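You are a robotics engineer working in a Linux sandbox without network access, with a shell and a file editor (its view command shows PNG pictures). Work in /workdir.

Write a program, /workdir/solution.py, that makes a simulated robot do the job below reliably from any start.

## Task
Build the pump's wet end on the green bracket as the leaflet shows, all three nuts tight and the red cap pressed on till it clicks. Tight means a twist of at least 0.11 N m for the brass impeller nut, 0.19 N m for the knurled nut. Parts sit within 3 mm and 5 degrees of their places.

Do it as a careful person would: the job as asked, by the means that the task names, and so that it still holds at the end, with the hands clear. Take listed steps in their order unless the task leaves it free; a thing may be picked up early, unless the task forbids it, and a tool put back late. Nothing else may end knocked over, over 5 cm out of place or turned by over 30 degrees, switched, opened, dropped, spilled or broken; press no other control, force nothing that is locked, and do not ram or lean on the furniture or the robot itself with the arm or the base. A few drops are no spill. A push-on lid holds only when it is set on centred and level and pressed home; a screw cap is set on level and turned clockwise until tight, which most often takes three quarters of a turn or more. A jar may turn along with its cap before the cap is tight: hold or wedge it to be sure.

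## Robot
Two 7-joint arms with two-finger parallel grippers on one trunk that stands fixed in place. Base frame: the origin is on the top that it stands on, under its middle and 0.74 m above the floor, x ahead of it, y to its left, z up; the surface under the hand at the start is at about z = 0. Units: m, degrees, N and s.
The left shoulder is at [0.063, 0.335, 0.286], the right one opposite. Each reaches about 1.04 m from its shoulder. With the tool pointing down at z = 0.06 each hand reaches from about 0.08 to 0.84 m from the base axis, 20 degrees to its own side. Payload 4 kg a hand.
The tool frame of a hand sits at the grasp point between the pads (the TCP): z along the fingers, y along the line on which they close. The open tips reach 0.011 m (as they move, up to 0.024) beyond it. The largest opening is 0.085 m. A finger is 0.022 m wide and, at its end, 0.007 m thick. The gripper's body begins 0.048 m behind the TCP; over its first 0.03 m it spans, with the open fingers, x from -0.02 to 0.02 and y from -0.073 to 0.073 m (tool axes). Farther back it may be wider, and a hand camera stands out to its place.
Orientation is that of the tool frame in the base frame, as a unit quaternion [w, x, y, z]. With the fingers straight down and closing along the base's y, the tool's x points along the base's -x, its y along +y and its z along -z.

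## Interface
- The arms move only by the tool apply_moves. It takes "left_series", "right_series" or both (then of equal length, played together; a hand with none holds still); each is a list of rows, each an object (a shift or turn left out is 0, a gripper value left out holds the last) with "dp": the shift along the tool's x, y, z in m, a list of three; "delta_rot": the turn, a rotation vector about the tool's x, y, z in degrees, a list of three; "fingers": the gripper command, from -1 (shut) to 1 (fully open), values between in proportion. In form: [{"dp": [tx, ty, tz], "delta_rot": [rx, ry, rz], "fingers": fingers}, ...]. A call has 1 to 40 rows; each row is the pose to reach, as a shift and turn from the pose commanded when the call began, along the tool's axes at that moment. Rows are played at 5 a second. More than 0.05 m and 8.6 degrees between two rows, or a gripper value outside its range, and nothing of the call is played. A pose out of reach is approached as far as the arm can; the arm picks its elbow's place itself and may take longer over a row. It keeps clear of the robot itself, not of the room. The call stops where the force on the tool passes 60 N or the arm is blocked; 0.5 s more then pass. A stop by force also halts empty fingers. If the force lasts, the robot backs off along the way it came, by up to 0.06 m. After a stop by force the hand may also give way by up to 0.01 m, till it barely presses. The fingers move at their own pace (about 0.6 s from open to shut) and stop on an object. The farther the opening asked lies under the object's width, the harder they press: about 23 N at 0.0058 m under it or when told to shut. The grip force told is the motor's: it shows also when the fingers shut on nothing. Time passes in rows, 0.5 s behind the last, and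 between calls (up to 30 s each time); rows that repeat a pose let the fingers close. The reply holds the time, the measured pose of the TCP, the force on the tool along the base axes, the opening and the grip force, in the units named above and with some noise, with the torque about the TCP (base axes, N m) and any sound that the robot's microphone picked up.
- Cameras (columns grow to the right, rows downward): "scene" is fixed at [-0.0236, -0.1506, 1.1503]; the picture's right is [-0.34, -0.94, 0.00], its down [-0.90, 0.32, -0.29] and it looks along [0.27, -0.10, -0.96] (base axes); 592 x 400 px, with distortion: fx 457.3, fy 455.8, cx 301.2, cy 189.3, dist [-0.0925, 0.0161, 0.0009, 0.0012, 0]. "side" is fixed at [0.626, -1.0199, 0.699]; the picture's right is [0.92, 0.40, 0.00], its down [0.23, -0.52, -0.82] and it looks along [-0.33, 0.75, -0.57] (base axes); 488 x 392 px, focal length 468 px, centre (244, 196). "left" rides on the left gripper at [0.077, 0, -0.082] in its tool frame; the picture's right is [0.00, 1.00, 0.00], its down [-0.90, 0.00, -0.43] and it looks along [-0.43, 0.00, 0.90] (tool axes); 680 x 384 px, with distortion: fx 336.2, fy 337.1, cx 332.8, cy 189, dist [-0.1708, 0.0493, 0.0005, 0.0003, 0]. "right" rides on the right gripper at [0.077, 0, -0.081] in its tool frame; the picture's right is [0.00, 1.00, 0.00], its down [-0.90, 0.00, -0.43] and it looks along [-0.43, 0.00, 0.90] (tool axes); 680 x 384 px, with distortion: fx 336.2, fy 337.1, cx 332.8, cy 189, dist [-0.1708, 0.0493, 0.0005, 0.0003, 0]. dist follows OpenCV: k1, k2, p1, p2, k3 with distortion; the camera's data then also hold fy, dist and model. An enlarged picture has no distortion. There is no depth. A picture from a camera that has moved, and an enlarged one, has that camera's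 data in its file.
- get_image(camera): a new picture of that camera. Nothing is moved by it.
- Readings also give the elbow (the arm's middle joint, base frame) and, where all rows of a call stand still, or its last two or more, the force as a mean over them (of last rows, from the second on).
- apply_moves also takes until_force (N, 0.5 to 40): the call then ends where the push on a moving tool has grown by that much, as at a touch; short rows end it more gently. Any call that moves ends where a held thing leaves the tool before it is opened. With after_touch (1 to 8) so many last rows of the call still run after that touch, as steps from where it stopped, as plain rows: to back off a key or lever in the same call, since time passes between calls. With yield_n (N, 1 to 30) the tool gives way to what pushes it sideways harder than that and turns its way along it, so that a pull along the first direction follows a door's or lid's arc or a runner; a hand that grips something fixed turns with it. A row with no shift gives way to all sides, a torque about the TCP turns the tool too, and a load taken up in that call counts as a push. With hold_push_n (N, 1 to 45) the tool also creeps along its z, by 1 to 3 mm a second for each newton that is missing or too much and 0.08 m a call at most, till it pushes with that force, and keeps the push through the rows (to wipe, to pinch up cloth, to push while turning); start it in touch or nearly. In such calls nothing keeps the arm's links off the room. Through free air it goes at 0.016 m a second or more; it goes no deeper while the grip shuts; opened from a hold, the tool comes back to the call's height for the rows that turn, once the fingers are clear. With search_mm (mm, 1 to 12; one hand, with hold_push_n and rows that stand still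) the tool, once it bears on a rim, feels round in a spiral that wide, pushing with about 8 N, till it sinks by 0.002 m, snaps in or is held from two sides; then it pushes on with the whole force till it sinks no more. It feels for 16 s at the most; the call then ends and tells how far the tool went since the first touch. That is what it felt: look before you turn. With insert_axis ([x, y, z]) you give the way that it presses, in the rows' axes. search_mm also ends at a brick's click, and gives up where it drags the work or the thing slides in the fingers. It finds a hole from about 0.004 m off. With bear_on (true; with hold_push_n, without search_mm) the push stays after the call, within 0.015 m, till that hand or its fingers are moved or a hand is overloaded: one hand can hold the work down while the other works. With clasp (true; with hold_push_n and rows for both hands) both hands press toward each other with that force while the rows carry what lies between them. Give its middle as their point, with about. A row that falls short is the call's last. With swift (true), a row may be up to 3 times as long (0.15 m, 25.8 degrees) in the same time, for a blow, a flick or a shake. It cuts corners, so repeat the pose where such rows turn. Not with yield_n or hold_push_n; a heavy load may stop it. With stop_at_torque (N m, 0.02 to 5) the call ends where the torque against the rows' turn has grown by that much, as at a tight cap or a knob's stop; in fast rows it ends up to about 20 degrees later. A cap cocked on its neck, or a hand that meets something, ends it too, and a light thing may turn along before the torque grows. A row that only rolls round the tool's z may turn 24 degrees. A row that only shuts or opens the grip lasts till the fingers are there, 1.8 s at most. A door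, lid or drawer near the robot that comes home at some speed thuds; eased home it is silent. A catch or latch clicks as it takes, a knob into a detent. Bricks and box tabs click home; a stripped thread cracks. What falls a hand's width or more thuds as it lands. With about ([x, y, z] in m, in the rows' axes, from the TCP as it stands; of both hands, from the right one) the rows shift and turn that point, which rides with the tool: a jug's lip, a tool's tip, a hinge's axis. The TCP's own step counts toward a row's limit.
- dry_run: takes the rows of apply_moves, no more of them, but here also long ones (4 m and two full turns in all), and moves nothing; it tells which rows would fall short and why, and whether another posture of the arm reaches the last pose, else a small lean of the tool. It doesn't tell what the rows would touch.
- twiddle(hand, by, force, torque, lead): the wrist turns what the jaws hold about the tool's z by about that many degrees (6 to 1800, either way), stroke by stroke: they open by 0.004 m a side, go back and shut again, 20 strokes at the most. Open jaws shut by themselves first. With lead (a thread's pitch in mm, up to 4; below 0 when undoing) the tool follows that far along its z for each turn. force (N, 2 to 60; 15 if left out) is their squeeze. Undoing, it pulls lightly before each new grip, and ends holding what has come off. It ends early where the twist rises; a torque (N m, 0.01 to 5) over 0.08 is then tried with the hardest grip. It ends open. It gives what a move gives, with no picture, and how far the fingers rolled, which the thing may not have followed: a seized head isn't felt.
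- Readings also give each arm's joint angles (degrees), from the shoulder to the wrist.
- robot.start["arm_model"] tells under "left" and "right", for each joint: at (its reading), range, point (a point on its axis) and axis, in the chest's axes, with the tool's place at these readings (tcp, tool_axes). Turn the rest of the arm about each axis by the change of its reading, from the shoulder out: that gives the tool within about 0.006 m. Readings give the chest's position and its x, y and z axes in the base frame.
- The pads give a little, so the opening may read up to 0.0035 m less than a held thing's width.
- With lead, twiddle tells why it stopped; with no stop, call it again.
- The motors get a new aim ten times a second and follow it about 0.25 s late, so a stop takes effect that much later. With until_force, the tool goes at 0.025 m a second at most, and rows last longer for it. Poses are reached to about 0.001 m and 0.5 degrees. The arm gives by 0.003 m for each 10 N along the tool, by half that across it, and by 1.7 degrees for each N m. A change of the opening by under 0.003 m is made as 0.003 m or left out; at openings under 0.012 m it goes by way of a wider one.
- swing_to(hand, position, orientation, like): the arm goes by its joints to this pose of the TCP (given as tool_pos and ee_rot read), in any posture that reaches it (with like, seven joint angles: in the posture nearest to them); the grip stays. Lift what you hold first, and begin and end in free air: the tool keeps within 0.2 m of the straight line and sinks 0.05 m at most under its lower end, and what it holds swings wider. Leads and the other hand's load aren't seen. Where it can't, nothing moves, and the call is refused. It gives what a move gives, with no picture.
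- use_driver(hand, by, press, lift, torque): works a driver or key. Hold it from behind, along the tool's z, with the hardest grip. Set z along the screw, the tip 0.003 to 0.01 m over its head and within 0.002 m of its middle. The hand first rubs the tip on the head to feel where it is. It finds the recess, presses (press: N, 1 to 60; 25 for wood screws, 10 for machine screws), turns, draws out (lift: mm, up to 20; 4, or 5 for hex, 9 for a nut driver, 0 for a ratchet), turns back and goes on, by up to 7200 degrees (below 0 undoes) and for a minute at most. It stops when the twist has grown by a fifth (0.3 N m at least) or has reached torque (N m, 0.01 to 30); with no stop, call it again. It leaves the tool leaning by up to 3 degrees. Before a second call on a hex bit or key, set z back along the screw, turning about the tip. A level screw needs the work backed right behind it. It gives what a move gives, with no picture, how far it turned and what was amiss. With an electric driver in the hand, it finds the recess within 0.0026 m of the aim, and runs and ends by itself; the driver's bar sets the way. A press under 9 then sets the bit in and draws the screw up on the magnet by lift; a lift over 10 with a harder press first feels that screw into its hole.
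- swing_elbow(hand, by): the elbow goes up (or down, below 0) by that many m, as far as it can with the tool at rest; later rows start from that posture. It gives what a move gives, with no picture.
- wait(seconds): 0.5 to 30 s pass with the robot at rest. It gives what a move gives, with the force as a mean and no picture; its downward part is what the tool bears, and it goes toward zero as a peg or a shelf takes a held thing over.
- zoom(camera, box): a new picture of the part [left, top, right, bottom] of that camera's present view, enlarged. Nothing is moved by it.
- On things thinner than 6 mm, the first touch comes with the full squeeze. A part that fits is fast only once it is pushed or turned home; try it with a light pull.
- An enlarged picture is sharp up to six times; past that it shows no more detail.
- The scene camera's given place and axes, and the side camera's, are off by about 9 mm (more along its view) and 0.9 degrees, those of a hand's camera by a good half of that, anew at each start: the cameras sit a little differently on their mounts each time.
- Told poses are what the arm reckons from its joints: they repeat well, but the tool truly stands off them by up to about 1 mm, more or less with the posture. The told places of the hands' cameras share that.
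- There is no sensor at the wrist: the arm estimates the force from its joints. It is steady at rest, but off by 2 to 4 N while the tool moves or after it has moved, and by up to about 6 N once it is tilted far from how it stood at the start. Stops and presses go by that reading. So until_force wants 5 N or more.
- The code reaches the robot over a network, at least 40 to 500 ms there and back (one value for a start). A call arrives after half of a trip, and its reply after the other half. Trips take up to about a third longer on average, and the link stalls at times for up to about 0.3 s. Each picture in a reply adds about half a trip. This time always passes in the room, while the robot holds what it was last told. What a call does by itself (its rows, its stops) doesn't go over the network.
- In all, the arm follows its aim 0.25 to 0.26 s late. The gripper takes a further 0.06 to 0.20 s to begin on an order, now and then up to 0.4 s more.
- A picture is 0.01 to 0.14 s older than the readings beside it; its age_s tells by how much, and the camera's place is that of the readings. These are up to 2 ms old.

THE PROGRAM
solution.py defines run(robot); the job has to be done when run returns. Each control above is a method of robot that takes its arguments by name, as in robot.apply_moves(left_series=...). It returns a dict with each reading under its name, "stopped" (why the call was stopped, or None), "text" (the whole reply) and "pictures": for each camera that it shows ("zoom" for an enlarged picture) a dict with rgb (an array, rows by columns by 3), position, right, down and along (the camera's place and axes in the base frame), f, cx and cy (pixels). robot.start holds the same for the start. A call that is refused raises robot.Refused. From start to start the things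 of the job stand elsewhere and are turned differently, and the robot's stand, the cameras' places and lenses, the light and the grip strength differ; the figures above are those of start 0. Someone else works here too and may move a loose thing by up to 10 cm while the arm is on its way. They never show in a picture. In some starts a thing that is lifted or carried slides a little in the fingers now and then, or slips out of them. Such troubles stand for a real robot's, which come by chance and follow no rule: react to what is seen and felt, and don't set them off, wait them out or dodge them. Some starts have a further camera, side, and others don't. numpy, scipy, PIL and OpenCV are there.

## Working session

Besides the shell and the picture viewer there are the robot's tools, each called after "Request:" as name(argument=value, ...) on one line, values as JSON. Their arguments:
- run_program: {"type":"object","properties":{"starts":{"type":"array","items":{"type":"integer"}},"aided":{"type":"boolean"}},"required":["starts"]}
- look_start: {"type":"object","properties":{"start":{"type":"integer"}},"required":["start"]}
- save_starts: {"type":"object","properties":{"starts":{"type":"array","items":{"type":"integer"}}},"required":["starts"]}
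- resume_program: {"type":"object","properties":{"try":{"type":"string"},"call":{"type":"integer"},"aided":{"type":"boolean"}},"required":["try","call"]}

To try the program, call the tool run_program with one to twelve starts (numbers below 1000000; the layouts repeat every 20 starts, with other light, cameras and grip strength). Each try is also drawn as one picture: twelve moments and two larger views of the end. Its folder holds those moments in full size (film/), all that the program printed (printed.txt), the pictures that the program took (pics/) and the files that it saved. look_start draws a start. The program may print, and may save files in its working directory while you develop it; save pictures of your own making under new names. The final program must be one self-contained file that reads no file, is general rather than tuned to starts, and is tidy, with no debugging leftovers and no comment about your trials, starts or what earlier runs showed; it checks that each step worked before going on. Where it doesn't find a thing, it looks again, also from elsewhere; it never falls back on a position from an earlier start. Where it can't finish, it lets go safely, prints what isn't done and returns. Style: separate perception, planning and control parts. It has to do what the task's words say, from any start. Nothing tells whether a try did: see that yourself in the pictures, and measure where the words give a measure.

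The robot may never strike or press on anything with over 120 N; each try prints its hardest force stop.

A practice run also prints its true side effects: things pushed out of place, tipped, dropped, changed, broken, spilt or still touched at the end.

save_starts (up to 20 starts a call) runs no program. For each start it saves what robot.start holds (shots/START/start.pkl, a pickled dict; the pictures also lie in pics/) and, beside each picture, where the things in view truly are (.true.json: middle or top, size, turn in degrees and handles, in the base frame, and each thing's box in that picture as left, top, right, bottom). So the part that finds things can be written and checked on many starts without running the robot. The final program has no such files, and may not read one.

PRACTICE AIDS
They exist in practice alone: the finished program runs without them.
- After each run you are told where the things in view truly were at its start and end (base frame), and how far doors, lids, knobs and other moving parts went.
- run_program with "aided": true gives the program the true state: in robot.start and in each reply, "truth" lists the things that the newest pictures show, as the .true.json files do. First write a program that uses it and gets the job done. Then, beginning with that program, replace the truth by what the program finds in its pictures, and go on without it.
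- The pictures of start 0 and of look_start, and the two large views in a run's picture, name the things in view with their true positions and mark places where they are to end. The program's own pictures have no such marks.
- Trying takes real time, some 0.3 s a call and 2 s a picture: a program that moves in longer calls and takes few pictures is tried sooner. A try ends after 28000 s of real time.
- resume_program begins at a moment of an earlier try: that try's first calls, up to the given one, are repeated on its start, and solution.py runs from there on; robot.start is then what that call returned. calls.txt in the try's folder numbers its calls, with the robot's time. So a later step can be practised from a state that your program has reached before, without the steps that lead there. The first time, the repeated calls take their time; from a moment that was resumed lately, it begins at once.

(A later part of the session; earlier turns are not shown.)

```bash
cd /workdir && sed -n 500,1050p solution.py
```

```text
    def __init__(self, picture):
        self.focal = np.array([picture["f"], picture.get("fy", picture["f"])], float)
        self.centre = np.array([picture["cx"], picture["cy"]], float) - 0.5
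        self.bend = np.array(picture.get("dist", np.zeros(5)), float)
        self.size = np.array(picture["rgb"].shape[1::-1])

    def pixels(self, points):
        depth = np.maximum(points[..., 2], 1e-3)
        x, y = np.clip(points[..., 0] / depth, -3, 3), np.clip(points[..., 1] / depth, -3, 3)
        if self.bend.any():
            k1, k2, p1, p2, k3 = self.bend
            r2 = np.minimum(x * x + y * y, 2.5)
            gain = 1 + r2 * (k1 + r2 * (k2 + r2 * k3))
            x, y = (x * gain + 2 * p1 * x * y + p2 * (r2 + 2 * x * x),
                    y * gain + p1 * (r2 + 2 * y * y) + 2 * p2 * x * y)
        return np.stack([x, y], -1) * self.focal + self.centre

    def holds(self, pixels, border=2):
        return ((pixels >= border) & (pixels <= self.size - 1 - border)).all(-1)


def told_camera(picture):
    return Pose(picture["position"], nearest_rotation(np.c_[picture["right"], picture["down"], picture["along"]]))


def sample(image, pixels):
    """The image's values at any array of pixel positions."""
    flat = pixels.reshape(-1, 2).astype(np.float32)
    count, width = len(flat), 1024
    flat = np.vstack([flat, np.zeros((width - count % width, 2), np.float32)]).reshape(-1, width, 2)
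    values = cv2.remap(image, flat, None, cv2.INTER_LINEAR, borderMode=cv2.BORDER_REPLICATE)
    return values.reshape(-1, *image.shape[2:])[:count].reshape(*pixels.shape[:-1], *image.shape[2:])


def edge_field(tone, floor):
    """Per pixel, the direction of its edge as a doubled angle, of length 1 where the contrast is well over floor."""
    gx, gy = (cv2.Sobel(tone, cv2.CV_32F, *order, ksize=3, scale=1 / 8) for order in ((1, 0), (0, 1)))
    xx, xy, yy = (gx * gx).sum(-1), (gx * gy).sum(-1), (gy * gy).sum(-1)
    return np.dstack([xx - yy, 2 * xy]) / (xx + yy + floor ** 2)[..., None]


class View:
    """A picture with the pose of its camera, the pose of the tool that carried it, and what hides the scene."""

    def __init__(self, picture, camera, tool=None):
        self.rgb, self.lens, self.camera, self.tool = picture["rgb"], Lens(picture), camera, tool
        self.clear = np.ones(self.rgb.shape[:2], np.uint8)
        self._tones, self._fields = {}, {}

    def pixels(self, points):
        return self.lens.pixels(self.camera.into(points))

    def scale(self, point):
        """Pixels to the metre at that point."""
        return self.lens.focal[0] / max(self.camera.into(point)[2], 1e-3)

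    def cover(self, points):
        """Marks the picture as blocked inside the outline of these points."""
        ahead = points[self.camera.into(points)[:, 2] > 0.01]
        if len(ahead) >= 3:
            outline = cv2.convexHull(np.clip(self.pixels(ahead), -20000, 20000).astype(np.int32))
            cv2.fillConvexPoly(self.clear, outline, 0)

    def shows(self, pixels):
        return self.lens.holds(pixels) & (sample(self.clear, pixels) > 0)

    def colours(self, points):
        """The colours of those of the points that are in sight."""
        pixels = self.pixels(points)
        return sample(self.rgb, pixels)[self.shows(pixels)].astype(float)

    def tone(self, blur=1.0):
        """The smoothed picture, its shadows lifted so that edges count alike in light and dark."""
        if blur not in self._tones:
            self._tones[blur] = cv2.GaussianBlur(16 * np.sqrt(self.rgb.astype(np.float32) + 4), (0, 0), blur)
        return self._tones[blur]

    def field(self, blur=1.0):
        if blur not in self._fields:
            self._fields[blur] = edge_field(self.tone(blur), 3.5 / blur)
        return self._fields[blur]

    def edges(self, shape, pose):
        """The shape's edge points that are in sight: in its own frame, as pixels, and their normals in the picture."""
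        points, tangents = shape.edges_seen_from(pose.into(self.camera.p))
        pixels = self.pixels(pose.out(points))
        along = self.pixels(pose.out(points + tangents * 0.1 * MM)) - pixels
        along /= np.linalg.norm(along, axis=1, keepdims=True) + 1e-12
        seen = self.shows(pixels)
        return points[seen], pixels[seen], (along[:, ::-1] * [-1, 1])[seen]

    def agreement(self, pixels, normals, blur=1.0):
        """From 0 to 1: how clearly an edge with each normal runs through each pixel."""
        doubled = np.stack([normals[:, 0] ** 2 - normals[:, 1] ** 2, 2 * normals[:, 0] * normals[:, 1]], -1)
        return np.clip((sample(self.field(blur), pixels) * doubled).sum(-1), 0, 1) ** 3

    def nearest_edges(self, pixels, normals, reach):
        """How far along each normal the likeliest edge lies (pixels), and a weight for it."""
        steps = np.arange(-np.ceil(reach) - 1.5, np.ceil(reach) + 1.6, 0.5)
        track = pixels[:, None] + normals[:, None] * steps[:, None]
        sideways = (normals[:, ::-1] * [-1, 1])[:, None]
        profile = sum(sample(self.tone(), track + sideways * k) for k in (-1.5, 0, 1.5)) / 3
        slope, steps = np.linalg.norm(profile[:, 2:] - profile[:, :-2], axis=-1), steps[1:-1]
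        peak = (slope[:, 1:-1] >= slope[:, :-2]) & (slope[:, 1:-1] > slope[:, 2:])
        worth = peak * slope[:, 1:-1] / (slope[:, 1:-1] + 8) * np.exp(-(steps[1:-1] / reach) ** 2)
        rows, best = np.arange(len(pixels)), worth.argmax(1) + 1
        before, top, after = (slope[rows, best + k] for k in (-1, 0, 1))
        offset = steps[best] + 0.25 * np.clip((before - after) / np.minimum(before - 2 * top + after, -1e-6), -1, 1)
        return offset, (worth.max(1) > 0) * self.agreement(pixels + normals * offset[:, None], normals)


def match_score(views, shape, pose):
    """From 0 to 1: the share of the shape's edges in sight that the pictures bear out."""
    scores = []
    for view in views:
        _, pixels, normals = view.edges(shape, pose)
        slack = max(0.6, 0.2 * MM * view.scale(pose.p))
        scores.append(np.max([view.agreement(pixels + normals * k * slack, normals) for k in (-1, 0, 1)], axis=0))
    scores = np.concatenate(scores)
    return float(scores.sum() / max(len(scores), 0.3 * len(shape.points) * len(views)))


def best_among(views, shape, poses, shifts, grain):
    """The pose that fits best among the given ones, each tried with all the shifts (parent frame)."""
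    best, best_score = None, -1.0
    for pose in poses:
        scores = np.zeros(len(shifts))
        for view in views:
            points, _, normals = view.edges(shape, pose)
            if len(points):
                blur = max(1.0, round(0.6 * grain * view.scale(pose.p)))
                pixels = view.pixels(pose.out(points) + shifts[:, None])
                scores += (view.agreement(pixels, normals, blur) * view.shows(pixels)).mean(1)
        if scores.max() > best_score:
            best, best_score = pose.shifted(shifts[scores.argmax()]), scores.max()
    return best


def best_of(views, shape, pose, shifts, turns=(0.0,), grain=0.5 * MM):
    """The pose that fits best among the given shifts and turns about the shape's own axis."""
    return best_among(views, shape, [pose.nudged([0, 0, 0, 0, 0, angle]) for angle in turns], shifts, grain)


def shift_grid(span, step, axes=np.eye(3)[:2]):
    """Shifts of up to span along the two axes."""
    ticks = np.arange(-round(span / step), round(span / step) + 1) * step
    return np.stack(np.meshgrid(ticks, ticks), -1).reshape(-1, 2) @ axes


def refine(views, shape, pose, slack, reaches=(1.2, 0.6, 0.4)):
    """Draws the shape onto the nearest edges, looking as far as each reach (mm) in turn.

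    slack says how far each of the pose's three shifts (mm) and turns (degrees) may be off; 0 holds one fixed.
    """
    slack = np.array(slack, float)
    free, step = np.flatnonzero(slack), np.zeros(6)
    for reach in reaches:
        pairs = []
        for view in views:
            points, pixels, normals = view.edges(shape, pose.nudged(step))
            if len(points):
                scale = view.scale(pose.p) * MM
                offset, weight = view.nearest_edges(pixels, normals, max(1.5, reach * scale))
                spread = max(0.5, scale * max(0.12, reach / 4))
                pairs.append((view, points, pixels + normals * offset[:, None], normals / spread, weight))
        if not pairs:
            break

        def misses(step):
            moved = pose.nudged(step)
            return np.concatenate([((v.pixels(moved.out(p)) - goal) * n).sum(1) for v, p, goal, n, _ in pairs])

        weights, miss = np.concatenate([pair[-1] for pair in pairs]), misses(step)
        slopes = np.stack([(misses(step + 0.01 * np.eye(6)[i]) - miss) / 0.01 for i in free], 1)
        change = np.zeros(len(free))
        for _ in range(8):
            trust = 0.25 * weights / (1 + (miss + slopes @ change) ** 2)
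            normal = slopes.T @ (slopes * trust[:, None]) + np.diag(slack[free] ** -2)
            change = -np.linalg.solve(normal, slopes.T @ (trust * miss) + step[free] / slack[free] ** 2)
        step[free] += change
    return pose.nudged(step)


def zoom_box(pixels, size, most=6.0):
    """The part of a picture, shaped like the whole, that holds these pixels and is enlarged so many times at most."""
    low, high = pixels.min(0), pixels.max(0)
    half = size / 2 * np.clip(((high - low) / size).max(), 1 / most, 1)
    middle = np.clip((low + high) / 2, half, size - half)
    return [int(round(value)) for value in (*(middle - half), *(middle + half))]


def tile_boxes(size, share=0.58):
    """Four overlapping parts that make up a picture."""
    (w, h), (x, y) = np.round(size * share), size - np.round(size * share)
    return [[int(left), int(top), int(left + w), int(top + h)] for top in (0, y) for left in (0, x)]


# ======================================================================================
# Perception: finding the bracket, the parts and the furniture
# ======================================================================================

@dataclass(eq=False)
class Thing:
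    kind: Kind
    pose: Pose
    score: float = 1.0
    doubted: bool = False  # whether tries to take it have come to nothing

    @property
    def is_sure(self):
        return self.score >= 0.42 and not self.doubted

    @property
    def is_propped(self):
        """Whether it leans on something."""
        return self.pose.tilt > 7

    @property
    def footing(self):
        """The pose that it would have if it did not lean."""
        if not self.is_propped:
            return self.pose
        ground = max(0.0, self.pose.out(self.kind.hull)[:, 2].min())
        return Pose.upright(self.pose.out(UP * self.kind.height / 2), self.pose.yaw).at_height(ground)

    def rests_like(self, other):
        turned = self.kind.lies and abs(wrap(self.pose.yaw - other.pose.yaw)) > 25
        return self.kind is other.kind and not turned and (self.pose.inverse() @ other.pose).tilt < 7


def has_colour(colours, name):
    """Which of the RGB values pass for the named colour, whatever the light."""
    r, g, b = np.moveaxis(np.asarray(colours, float) + 2, -1, 0)
    high, low = np.maximum(np.maximum(r, g), b), np.minimum(np.minimum(r, g), b)
    return {"green": lambda: (g > 1.13 * r) & (g > 0.95 * b) & (b > r),
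            "red": lambda: (r > 1.35 * g) & (r > 1.35 * b) & (g < 1.3 * b),
            "brass": lambda: (r > 1.35 * b) & (g > 1.2 * b) & (r > 0.98 * g),
            "plain": lambda: high < 1.6 * low}[name]()


def colour_share(view, thing, colour):
    """How much of the part's top shows this colour."""
    colours = view.colours(thing.pose.out(ring_points(*thing.kind.face)))
    return float(has_colour(colours, colour).mean()) if len(colours) >= 6 else 0.0


class TopView:
    """A picture laid out on a level plane, in which level circles are round and can be searched for."""
    HEIGHT = 16 * MM

    def __init__(self, view, spread=1.15):
        self.view, self.eye = view, view.camera.p
        far = spread * self.eye[2]
        ground = np.r_[self.eye[:2], self.HEIGHT] + shift_grid(far, far / 40)
        ground = ground[view.lens.holds(view.pixels(ground))]
        self.empty = len(ground) < 4
        if self.empty:
            return
        self.step = max(0.7 * MM, 0.9 / view.scale(ground.mean(0)))
        self.origin = ground[:, :2].min(0) - far / 40
        xs, ys = (np.arange(a, b, self.step) for a, b in zip(self.origin, ground[:, :2].max(0) + far / 40))
        pixels = view.pixels(np.stack(np.meshgrid(xs, ys, [self.HEIGHT]), -1)[:, :, 0])
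        shown = cv2.erode(view.shows(pixels).astype(np.uint8), np.ones((3, 3), np.uint8))
        self.field = edge_field(sample(view.tone(0.8), pixels), 3.5) * shown[..., None]

    def ring_scores(self, radius, height):
        """For each cell, how well a circle over it, at that height, is borne out."""
        grow = (self.eye[2] - self.HEIGHT) / (self.eye[2] - height)
        cells = radius * grow / self.step
        y, x = np.mgrid[-int(cells) - 2:int(cells) + 3, -int(cells) - 2:int(cells) + 3]
        band, angle = np.clip(1.2 - np.abs(np.hypot(x, y) - cells), 0, 1), 2 * np.arctan2(y, x)
        scores = sum(cv2.filter2D(self.field[..., i], -1, band * wave / band.sum(), borderType=cv2.BORDER_CONSTANT)
                     for i, wave in enumerate((np.cos(angle), np.sin(angle))))
        shift = (self.eye[:2] - self.origin) / self.step * (1 - grow)
        return cv2.warpAffine(scores, np.c_[np.eye(2) * grow, shift], scores.shape[::-1],
                              flags=cv2.INTER_LINEAR | cv2.WARP_INVERSE_MAP)

    def peaks(self, kind, scores, least, apart):
        """Parts at the cells that score best within so many cells round them, best first."""
        best_around = cv2.dilate(scores, np.ones((int(apart) * 2 + 1,) * 2, np.uint8))
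        rows, columns = np.nonzero((scores > least) & (scores >= best_around))
        things = [Thing(kind, Pose([*(self.origin + self.step * np.array([c, r])), 0]), float(scores[r, c]))
                  for r, c in zip(rows, columns)]
        return sorted(things, key=lambda thing: -thing.score)

    def candidates(self, kind, least, most=5):
        """Where a part of this kind may stand, going by its circles and its colour."""
        if self.empty:
            return []
        scores = np.mean([self.ring_scores(*ring) for ring in kind.rings], axis=0)
        things = self.peaks(kind, scores, least, kind.rings[0][0] / self.step)[:40]
        return [thing for thing in things if colour_share(self.view, thing, kind.colour) > 0.5][:most]

    def lumps(self, kind, most=8):
        """Where a part of this kind may lie in any way, going by edges of all directions that crowd together."""
        if self.empty:
            return []
        size = min(kind.radius, 0.03) / self.step
        field = self.field * np.linalg.norm(self.field, axis=-1, keepdims=True)
        crowd = cv2.GaussianBlur(np.linalg.norm(field, axis=-1), (0, 0), 0.8 * size)
        drift = cv2.GaussianBlur(field, (0, 0), 0.8 * size)
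        return self.peaks(kind, (crowd - 0.8 * np.linalg.norm(drift, axis=-1)) * size / 15, 0.15, size)[:most]


def fit_standing(views, kind, near, span=3 * MM):
    """The part within span of a pose, as the pictures show it. On its side, it points about as the pose does."""
    finest = max(0.4 * MM, 0.7 / views[0].scale(near.p))
    grain, pose = max(finest, span / 12), near
    if kind.lies:
        pose = best_of(views, kind.shape, pose, shift_grid(span, 1.5 * grain), np.arange(-45, 45, 7.5), 1.5 * grain)
        pose = best_of(views, kind.shape, pose, shift_grid(5 * MM, grain / 2), np.arange(-4, 5, 2), grain / 2)
    else:
        pose = best_of(views, kind.shape, pose, shift_grid(span, grain), grain=grain)
        if kind.period:
            turns = np.arange(0, kind.period, min(4.0, kind.period / 6))
            pose = best_of(views, kind.shape, pose, shift_grid(3 * grain, grain), turns, grain)
            pose = best_of(views, kind.shape, pose, shift_grid(2 * grain, finest), np.arange(-7.5, 7.5, 2.5), finest)
    pose = refine(views, kind.shape, pose, [2, 2, 0.7, 0, 0, 4 if kind.period else 0])
    return Thing(kind, pose, match_score(views, kind.shape, pose))


def fit_propped(view, kind, near, span):
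    """The part within span of a pose on the ground, leaning any way on something that it has fallen against."""
    grain, rim, toward_eye = max(1.5 * MM, span / 8), min(kind.radius, 30 * MM), view.camera.p - near.p
    tilts = [turn(hinge) for hinge in shift_grid(40, 8) if 7 < length(hinge) < 42]
    poses = [Pose(near.p + UP * rim * length(R[:2, 2]) - R[:, 2] * [1, 1, 0] * kind.height / 2, R)
             for R in tilts if R[:, 2] @ toward_eye > 0.45 * length(toward_eye)]
    pose = best_among([view], kind.shape, poses or [near], shift_grid(span, grain), 1.5 * grain)
    pose = refine([view], kind.shape, pose, [3, 3, 3, 8, 8, 0], (3, 2, 1.2))
    if kind.period:
        pose = best_of([view], kind.shape, pose, shift_grid(MM, MM), np.arange(0, kind.period, 4.0), MM)
    pose = refine([view], kind.shape, pose, [2, 2, 3, 4, 4, 4 if kind.period else 0])
    return Thing(kind, pose, match_score([view], kind.shape, pose))


LOOK_ALIKES = ((CERAMIC, SPRING, KNURLED_NUT), (CHAMBER, DIFFUSER))


def has_dark_foot(view, kind, pose):
    """Whether a seal in this pose is darker round its foot than round its top or, seen end on, than the bench."""
    eye = pose.into(view.camera.p)
    if length(eye[:2]) > 0.36 * abs(eye[2]):
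        flank = np.array([direction(heading(eye) + by) * kind.radius + UP * z
                          for by in range(-60, 61, 6) for z in metres(1, 2, 3)])
        foot, other, rank = flank, flank + UP * (kind.height - 4 * MM), 85
    else:
        foot, other, rank = ring_points(9.5 * MM, 0), ring_points(1.5 * kind.radius, kind.height), 50
    foot, other = (view.colours(pose.out(points)) for points in (foot, other))
    return bool(foot.size and other.size and np.percentile(foot, rank) < 0.75 * np.percentile(other, rank))


def shows_mark(view, thing):
    """Whether the view shows the part's mark; None if it has none in sight."""
    kind = thing.kind
    if kind is not kind.part and kind.part.dark_foot:
        return has_dark_foot(view, kind.part, thing.pose @ kind.attitude)
    if kind.mark and len(view.edges(kind.mark, thing.pose)[0]) > 0.6 * len(kind.mark.points):
        return match_score([view], kind.mark, thing.pose) > (0.12 if kind.lies else 0.25)
    return None


def is_in_plain_sight(view, thing):
    """Whether most of the edges that face the camera are in sight, enclose its colour and are more than a line."""
    facing, _ = thing.kind.shape.edges_seen_from(thing.pose.into(view.camera.p))
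    points, pixels, normals = view.edges(thing.kind.shape, thing.pose)
    if len(points) <= 0.65 * len(facing):
        return False
    inside = view.colours(thing.pose.out(0.85 * points + 0.15 * points.mean(0)))
    across, along = np.linalg.eigvalsh(normals.T * view.agreement(pixels, normals) @ normals)
    return has_colour(inside, thing.kind.colour).sum() > len(inside) / 2 and across > 0.018 * along


def is_borne_out(view, thing, least_if_faint=0.28):
    """Whether the view shows the part's edges, and its mark if that is in sight."""
    return (thing.is_sure or thing.kind.faint and thing.score > least_if_faint) and shows_mark(view, thing) is not False


def recognise(view, guesses, span, possible):
    """Which of the possible kinds stands where the guesses say: one that they name, one like it, or None."""
    places = {guess.kind.part: guess.footing for guess in guesses[::-1]}
    for guess, family in product(guesses, LOOK_ALIKES):
        if guess.kind.part in family:
            places = {**dict.fromkeys(family, guess.footing), **places}
    kinds = [kind for kind in possible if kind.part in places]
    fits = [fit_standing([view], kind, places[kind.part].nudged([0, 0, 0, 0, 0, by]), span)
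            for kind in kinds for by in (range(0, 360, 90) if kind.lies else (0,))]
    if all(fit.score < 0.7 for fit in fits):
        may_lean = {kind.part for kind in kinds if kind.lies} - set(NUTS)
        leaning = [fit_propped(view, kind, places[kind.part], span)
                   for kind in kinds if kind.part in may_lean and not kind.lies]
        fits += [fit for fit in leaning if fit.is_propped and fit.score > 0.55]

    def merit(fit):
        lies_as_before = fit.kind.lies and fit.rests_like(guesses[0])
        marked = bool(shows_mark(view, fit))
        return fit.score + fit.kind.mark_worth * marked + 0.07 * lies_as_before - 0.15 * fit.is_propped
    plausible = [fit for fit in fits if is_in_plain_sight(view, fit) and is_borne_out(view, fit)]
    return max(plausible, key=merit, default=None)


def make_out(view, known):
    """A faint part right where it is known to stand, though it may hardly show in the hand's shadow; or None."""
    seen = fit_standing([view], known.kind, known.pose)
    return seen if known.kind.faint and known.is_sure and is_borne_out(view, seen, 0.16) else None


def fit_bracket(view, near):
    """The bracket near a place, or None. The brass outlet tells its front from its back."""
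    grain = max(1.5 * MM, 1 / view.scale(near.p))
    pose = best_of([view], BRACKET.shape, near, shift_grid(2 * grain, grain), np.arange(0, 180, 2.0), 2 * grain)
    pose = refine([view], BRACKET.shape, pose, [5, 5, 10, 1, 1, 3], (4, 2, 1))
    on_the_bench = pose.p - (view.camera.p - pose.p) * pose.p[2] / view.camera.p[2]
    pose = Pose.upright(on_the_bench * [1, 1, 0], pose.yaw)
    outlet = box_points((-0.008, -0.056, 0.03), (0.008, -0.044, 0.03), 0.004)
    choices = [pose, pose.nudged([0, 0, 0, 0, 0, 180])]
    brass = [has_colour(view.colours(choice.out(outlet)), "brass").sum() / len(outlet) for choice in choices]
    if max(brass) < 0.25 + min(brass):
        return None
    pose = choices[int(np.argmax(brass))]
    fitted = refine([view], BRACKET.shape, pose, [5, 5, 10, 1, 1, 3], (2, 1))
    return Thing(BRACKET, pose, match_score([view], BRACKET.shape, fitted))


def find_bracket(views):
    """The bracket's pose as the best of these views shows it, or None."""
    found = [fit_bracket(view, near.pose) for view in views for near in TopView(view).candidates(BRACKET, 0.2, 3)]
    found = [thing for thing in found if thing and thing.score > 0.35]
    return max(found, key=lambda thing: thing.score).pose if found else None


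def fit_bracket_closely(view, shape, near, span):
    """The bracket within span of a pose, free to seem tilted and raised, as it does to a camera that sits askew."""
    ray = near.out(UP * 0.03) - view.camera.p
    fits = []
    for depth in (0, 0.012, -0.012, 0.024, -0.024):
        pose = near.shifted(ray / length(ray) * depth)
        pose = best_of([view], shape, pose, shift_grid(span, 2 * MM), np.arange(-4, 5, 2), 2.5 * MM)
        pose = refine([view], shape, pose, [4, 4, 8, 1.5, 1.5, 2], (3, 2, 1.2, 0.6, 0.4))
        fits.append(Thing(BRACKET, pose, match_score([view], shape, pose)))
        if fits[-1].score > 0.68:
            break
    return max(fits, key=lambda fit: fit.score)


def refit_bracket(view, shape, known):
    """The bracket's pose that puts the tip of its shaft where this view has it."""
    pose = refine([view], shape, known, [1, 1, 0.5, 0.2, 0.2, 0.3])
    if match_score([view], shape, pose) < 0.35:
        return known
    return Pose.upright(pose.out(UP * SHAFT_TOP) * [1, 1, 0], pose.yaw)


def fit_held(view, thing):
    """A part in the fingers as the view shows it, given the pose in the tool frame from which it may have slid."""
    kind, before = thing.kind, view.tool @ thing.pose
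    in_place = best_of([view], kind.shape, before, shift_grid(1.6 * MM, 0.4 * MM))
    slides = shift_grid(6 * MM, 0.5 * MM, view.tool.R.T[::2]) + view.tool.R[:, 2] * 3 * MM
    pads = view.tool.out([0, 0, tip_reach(kind.grip_width) - 4 * MM])
    fits = []
    for swing in (None, 0, -5, 5, -11, 11):
        swivel = turn(view.tool.R[:, 1] * (swing or 0))
        swung = Pose(pads + swivel @ (before.p - pads), swivel @ before.R)
        pose = in_place if swing is None else best_of([view], kind.shape, swung, slides)
        pose = refine([view], kind.shape, pose, [2, 2, 1, 2, 2, 3 if kind.period else 0])
        fits.append(Thing(kind, view.tool.inverse() @ pose, match_score([view], kind.shape, pose)))
    return max(fits, key=lambda fit: fit.score + 0.08 * (fit is fits[0]))


def fit_seated(view, kind, seat, others):
    """A part at or above its seat as the view shows it; others are the things round it."""
    shape = kind.shape.among([(other.kind.shape, seat.inverse() @ other.pose) for other in others])
    heights = np.arange(-4, max(20, (SHAFT_TOP - seat.p[2]) / MM), 0.5)[:, None] * MM * UP
    turns = np.arange(0, kind.period, kind.period / 12) if kind in NUTS else (0.0,)
    pose = best_of([view], shape, seat, heights, turns, MM)
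    pose = refine([view], shape, pose, [0.4, 0.4, 2, 1, 1, 3 if kind.period else 0])
    return Thing(kind, pose, match_score([view], shape, pose))


def is_on_the_work(view, thing):
    """Whether the view bears out a part on its seat. The cover's bare ear is round like a knurled nut, but green."""
    is_the_ear = thing.kind is KNURLED_NUT and colour_share(view, thing, COVER.colour) > 0.15
    return is_borne_out(view, thing, 0.16) and not is_the_ear


def fit_leaflet(views, near, span, turns):
    """The leaflet near a pose, by its outline, which is brighter inside than outside; with a score from 0 to 1."""
    half, slope = np.array([LEAFLET_SIZE[0] / 2, 0, 0]), LEAFLET_RISE / length(LEAFLET_RISE)
    rim, inward = [], []
    for share in np.linspace(0.03, 0.97, 20):
        foot, middle = LEAFLET_FOOT + half * (2 * share - 1), LEAFLET_FOOT + LEAFLET_RISE * share
        rim += [foot, foot + LEAFLET_RISE, middle - half, middle + half]
        inward += [slope, -slope, [1, 0, 0], [-1, 0, 0]]
    rim, inward = np.array(rim), np.array(inward) * 0.005
    step = max(0.003, span / 30)
    shifts, best, best_score = shift_grid(span, step, near.R.T[:2]), near, -1.0
    shifts = shifts[np.abs(shifts @ near.R[:, 1]) <= max(span / 2, 0.03)]
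    greys = [view.tone().mean(-1) for view in views]
    for angle in turns:
        pose, total, count = near.nudged([0, 0, 0, 0, 0, angle]), 0.0, 0.0
        for view, grey in zip(views, greys):
            inside, outside = (view.pixels(pose.out(rim + sign * inward) + shifts[:, None]) for sign in (1, -1))
            shown = view.shows(inside) & view.shows(outside)
            total = total + (np.tanh((sample(grey, inside) - sample(grey, outside)) / 30) * shown).sum(1)
            count = count + shown.sum(1)
        scores = total / np.maximum(count, len(rim) / 2)
        if scores.max() > best_score:
            best, best_score = pose.shifted(shifts[scores.argmax()]), float(scores.max())
    return best, best_score


def free_of_cartons(views, leaflet, sign, known):
    """How far along the wall, to one side of the leaflet, the views show no carton, going on from what is known."""
    while known < 0.7:
        patch = leaflet.out(box_points((sign * known, -0.03, 0.01), (sign * (known + 0.04), 0.05, 0.02), 0.008))
        sights = [colours for view in views for colours in [view.colours(patch)] if len(colours) == len(patch)]
        if not sights or any(has_colour(colours, "brass").mean() > 0.08 for colours in sights):
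            break
        known += 0.01
    return known


def solve_mount(sightings, bracket):
    """How a hand's camera truly sits, and where that hand finds the bracket.

    Each sighting is the camera's told pose and the bracket's pose in the camera's frame.
    """
    marks = box_points((-0.05, -0.04, 0.02), (0.05, 0.04, 0.12))

    def unpack(x):
        return Pose().nudged(x[:6]), bracket.nudged([*x[6:9], 0, 0, x[9]])

    def misses(x):
        mount, place = unpack(x)
        gaps = [((told @ mount @ seen).out(marks) - place.out(marks)).ravel() / MM for told, seen in sightings]
        return np.concatenate(gaps + [x[:3] / [10, 10, 20], x[3:6] / 1.5, [place.p[2] / (0.5 * MM)]])

    answer = least_squares(misses, np.zeros(10))
    return *unpack(answer.x), float(np.sqrt(np.mean(answer.fun ** 2))) * MM


# ======================================================================================
# Planning: reach, clearance, routes, grasps and lookouts
# ======================================================================================

HOVER = 0.055          # how far over its grasp a hand stops to look
LEAN_UNDER = -35       # how far a hand can lean at the bench with its camera under it
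LEANS_OVER = (46, 35)  # and with its camera over it, as far as there is room
TOIL_OF_ONE_TURN = 125  # of standing up a part that lies on its side, in the units of a grasp's cost
LEAST_SLACK = -4       # how far an arm may leave its comfortable range to reach a part
HOME_HEIGHT = 0.42
PARKING_HEIGHT = 0.5
```

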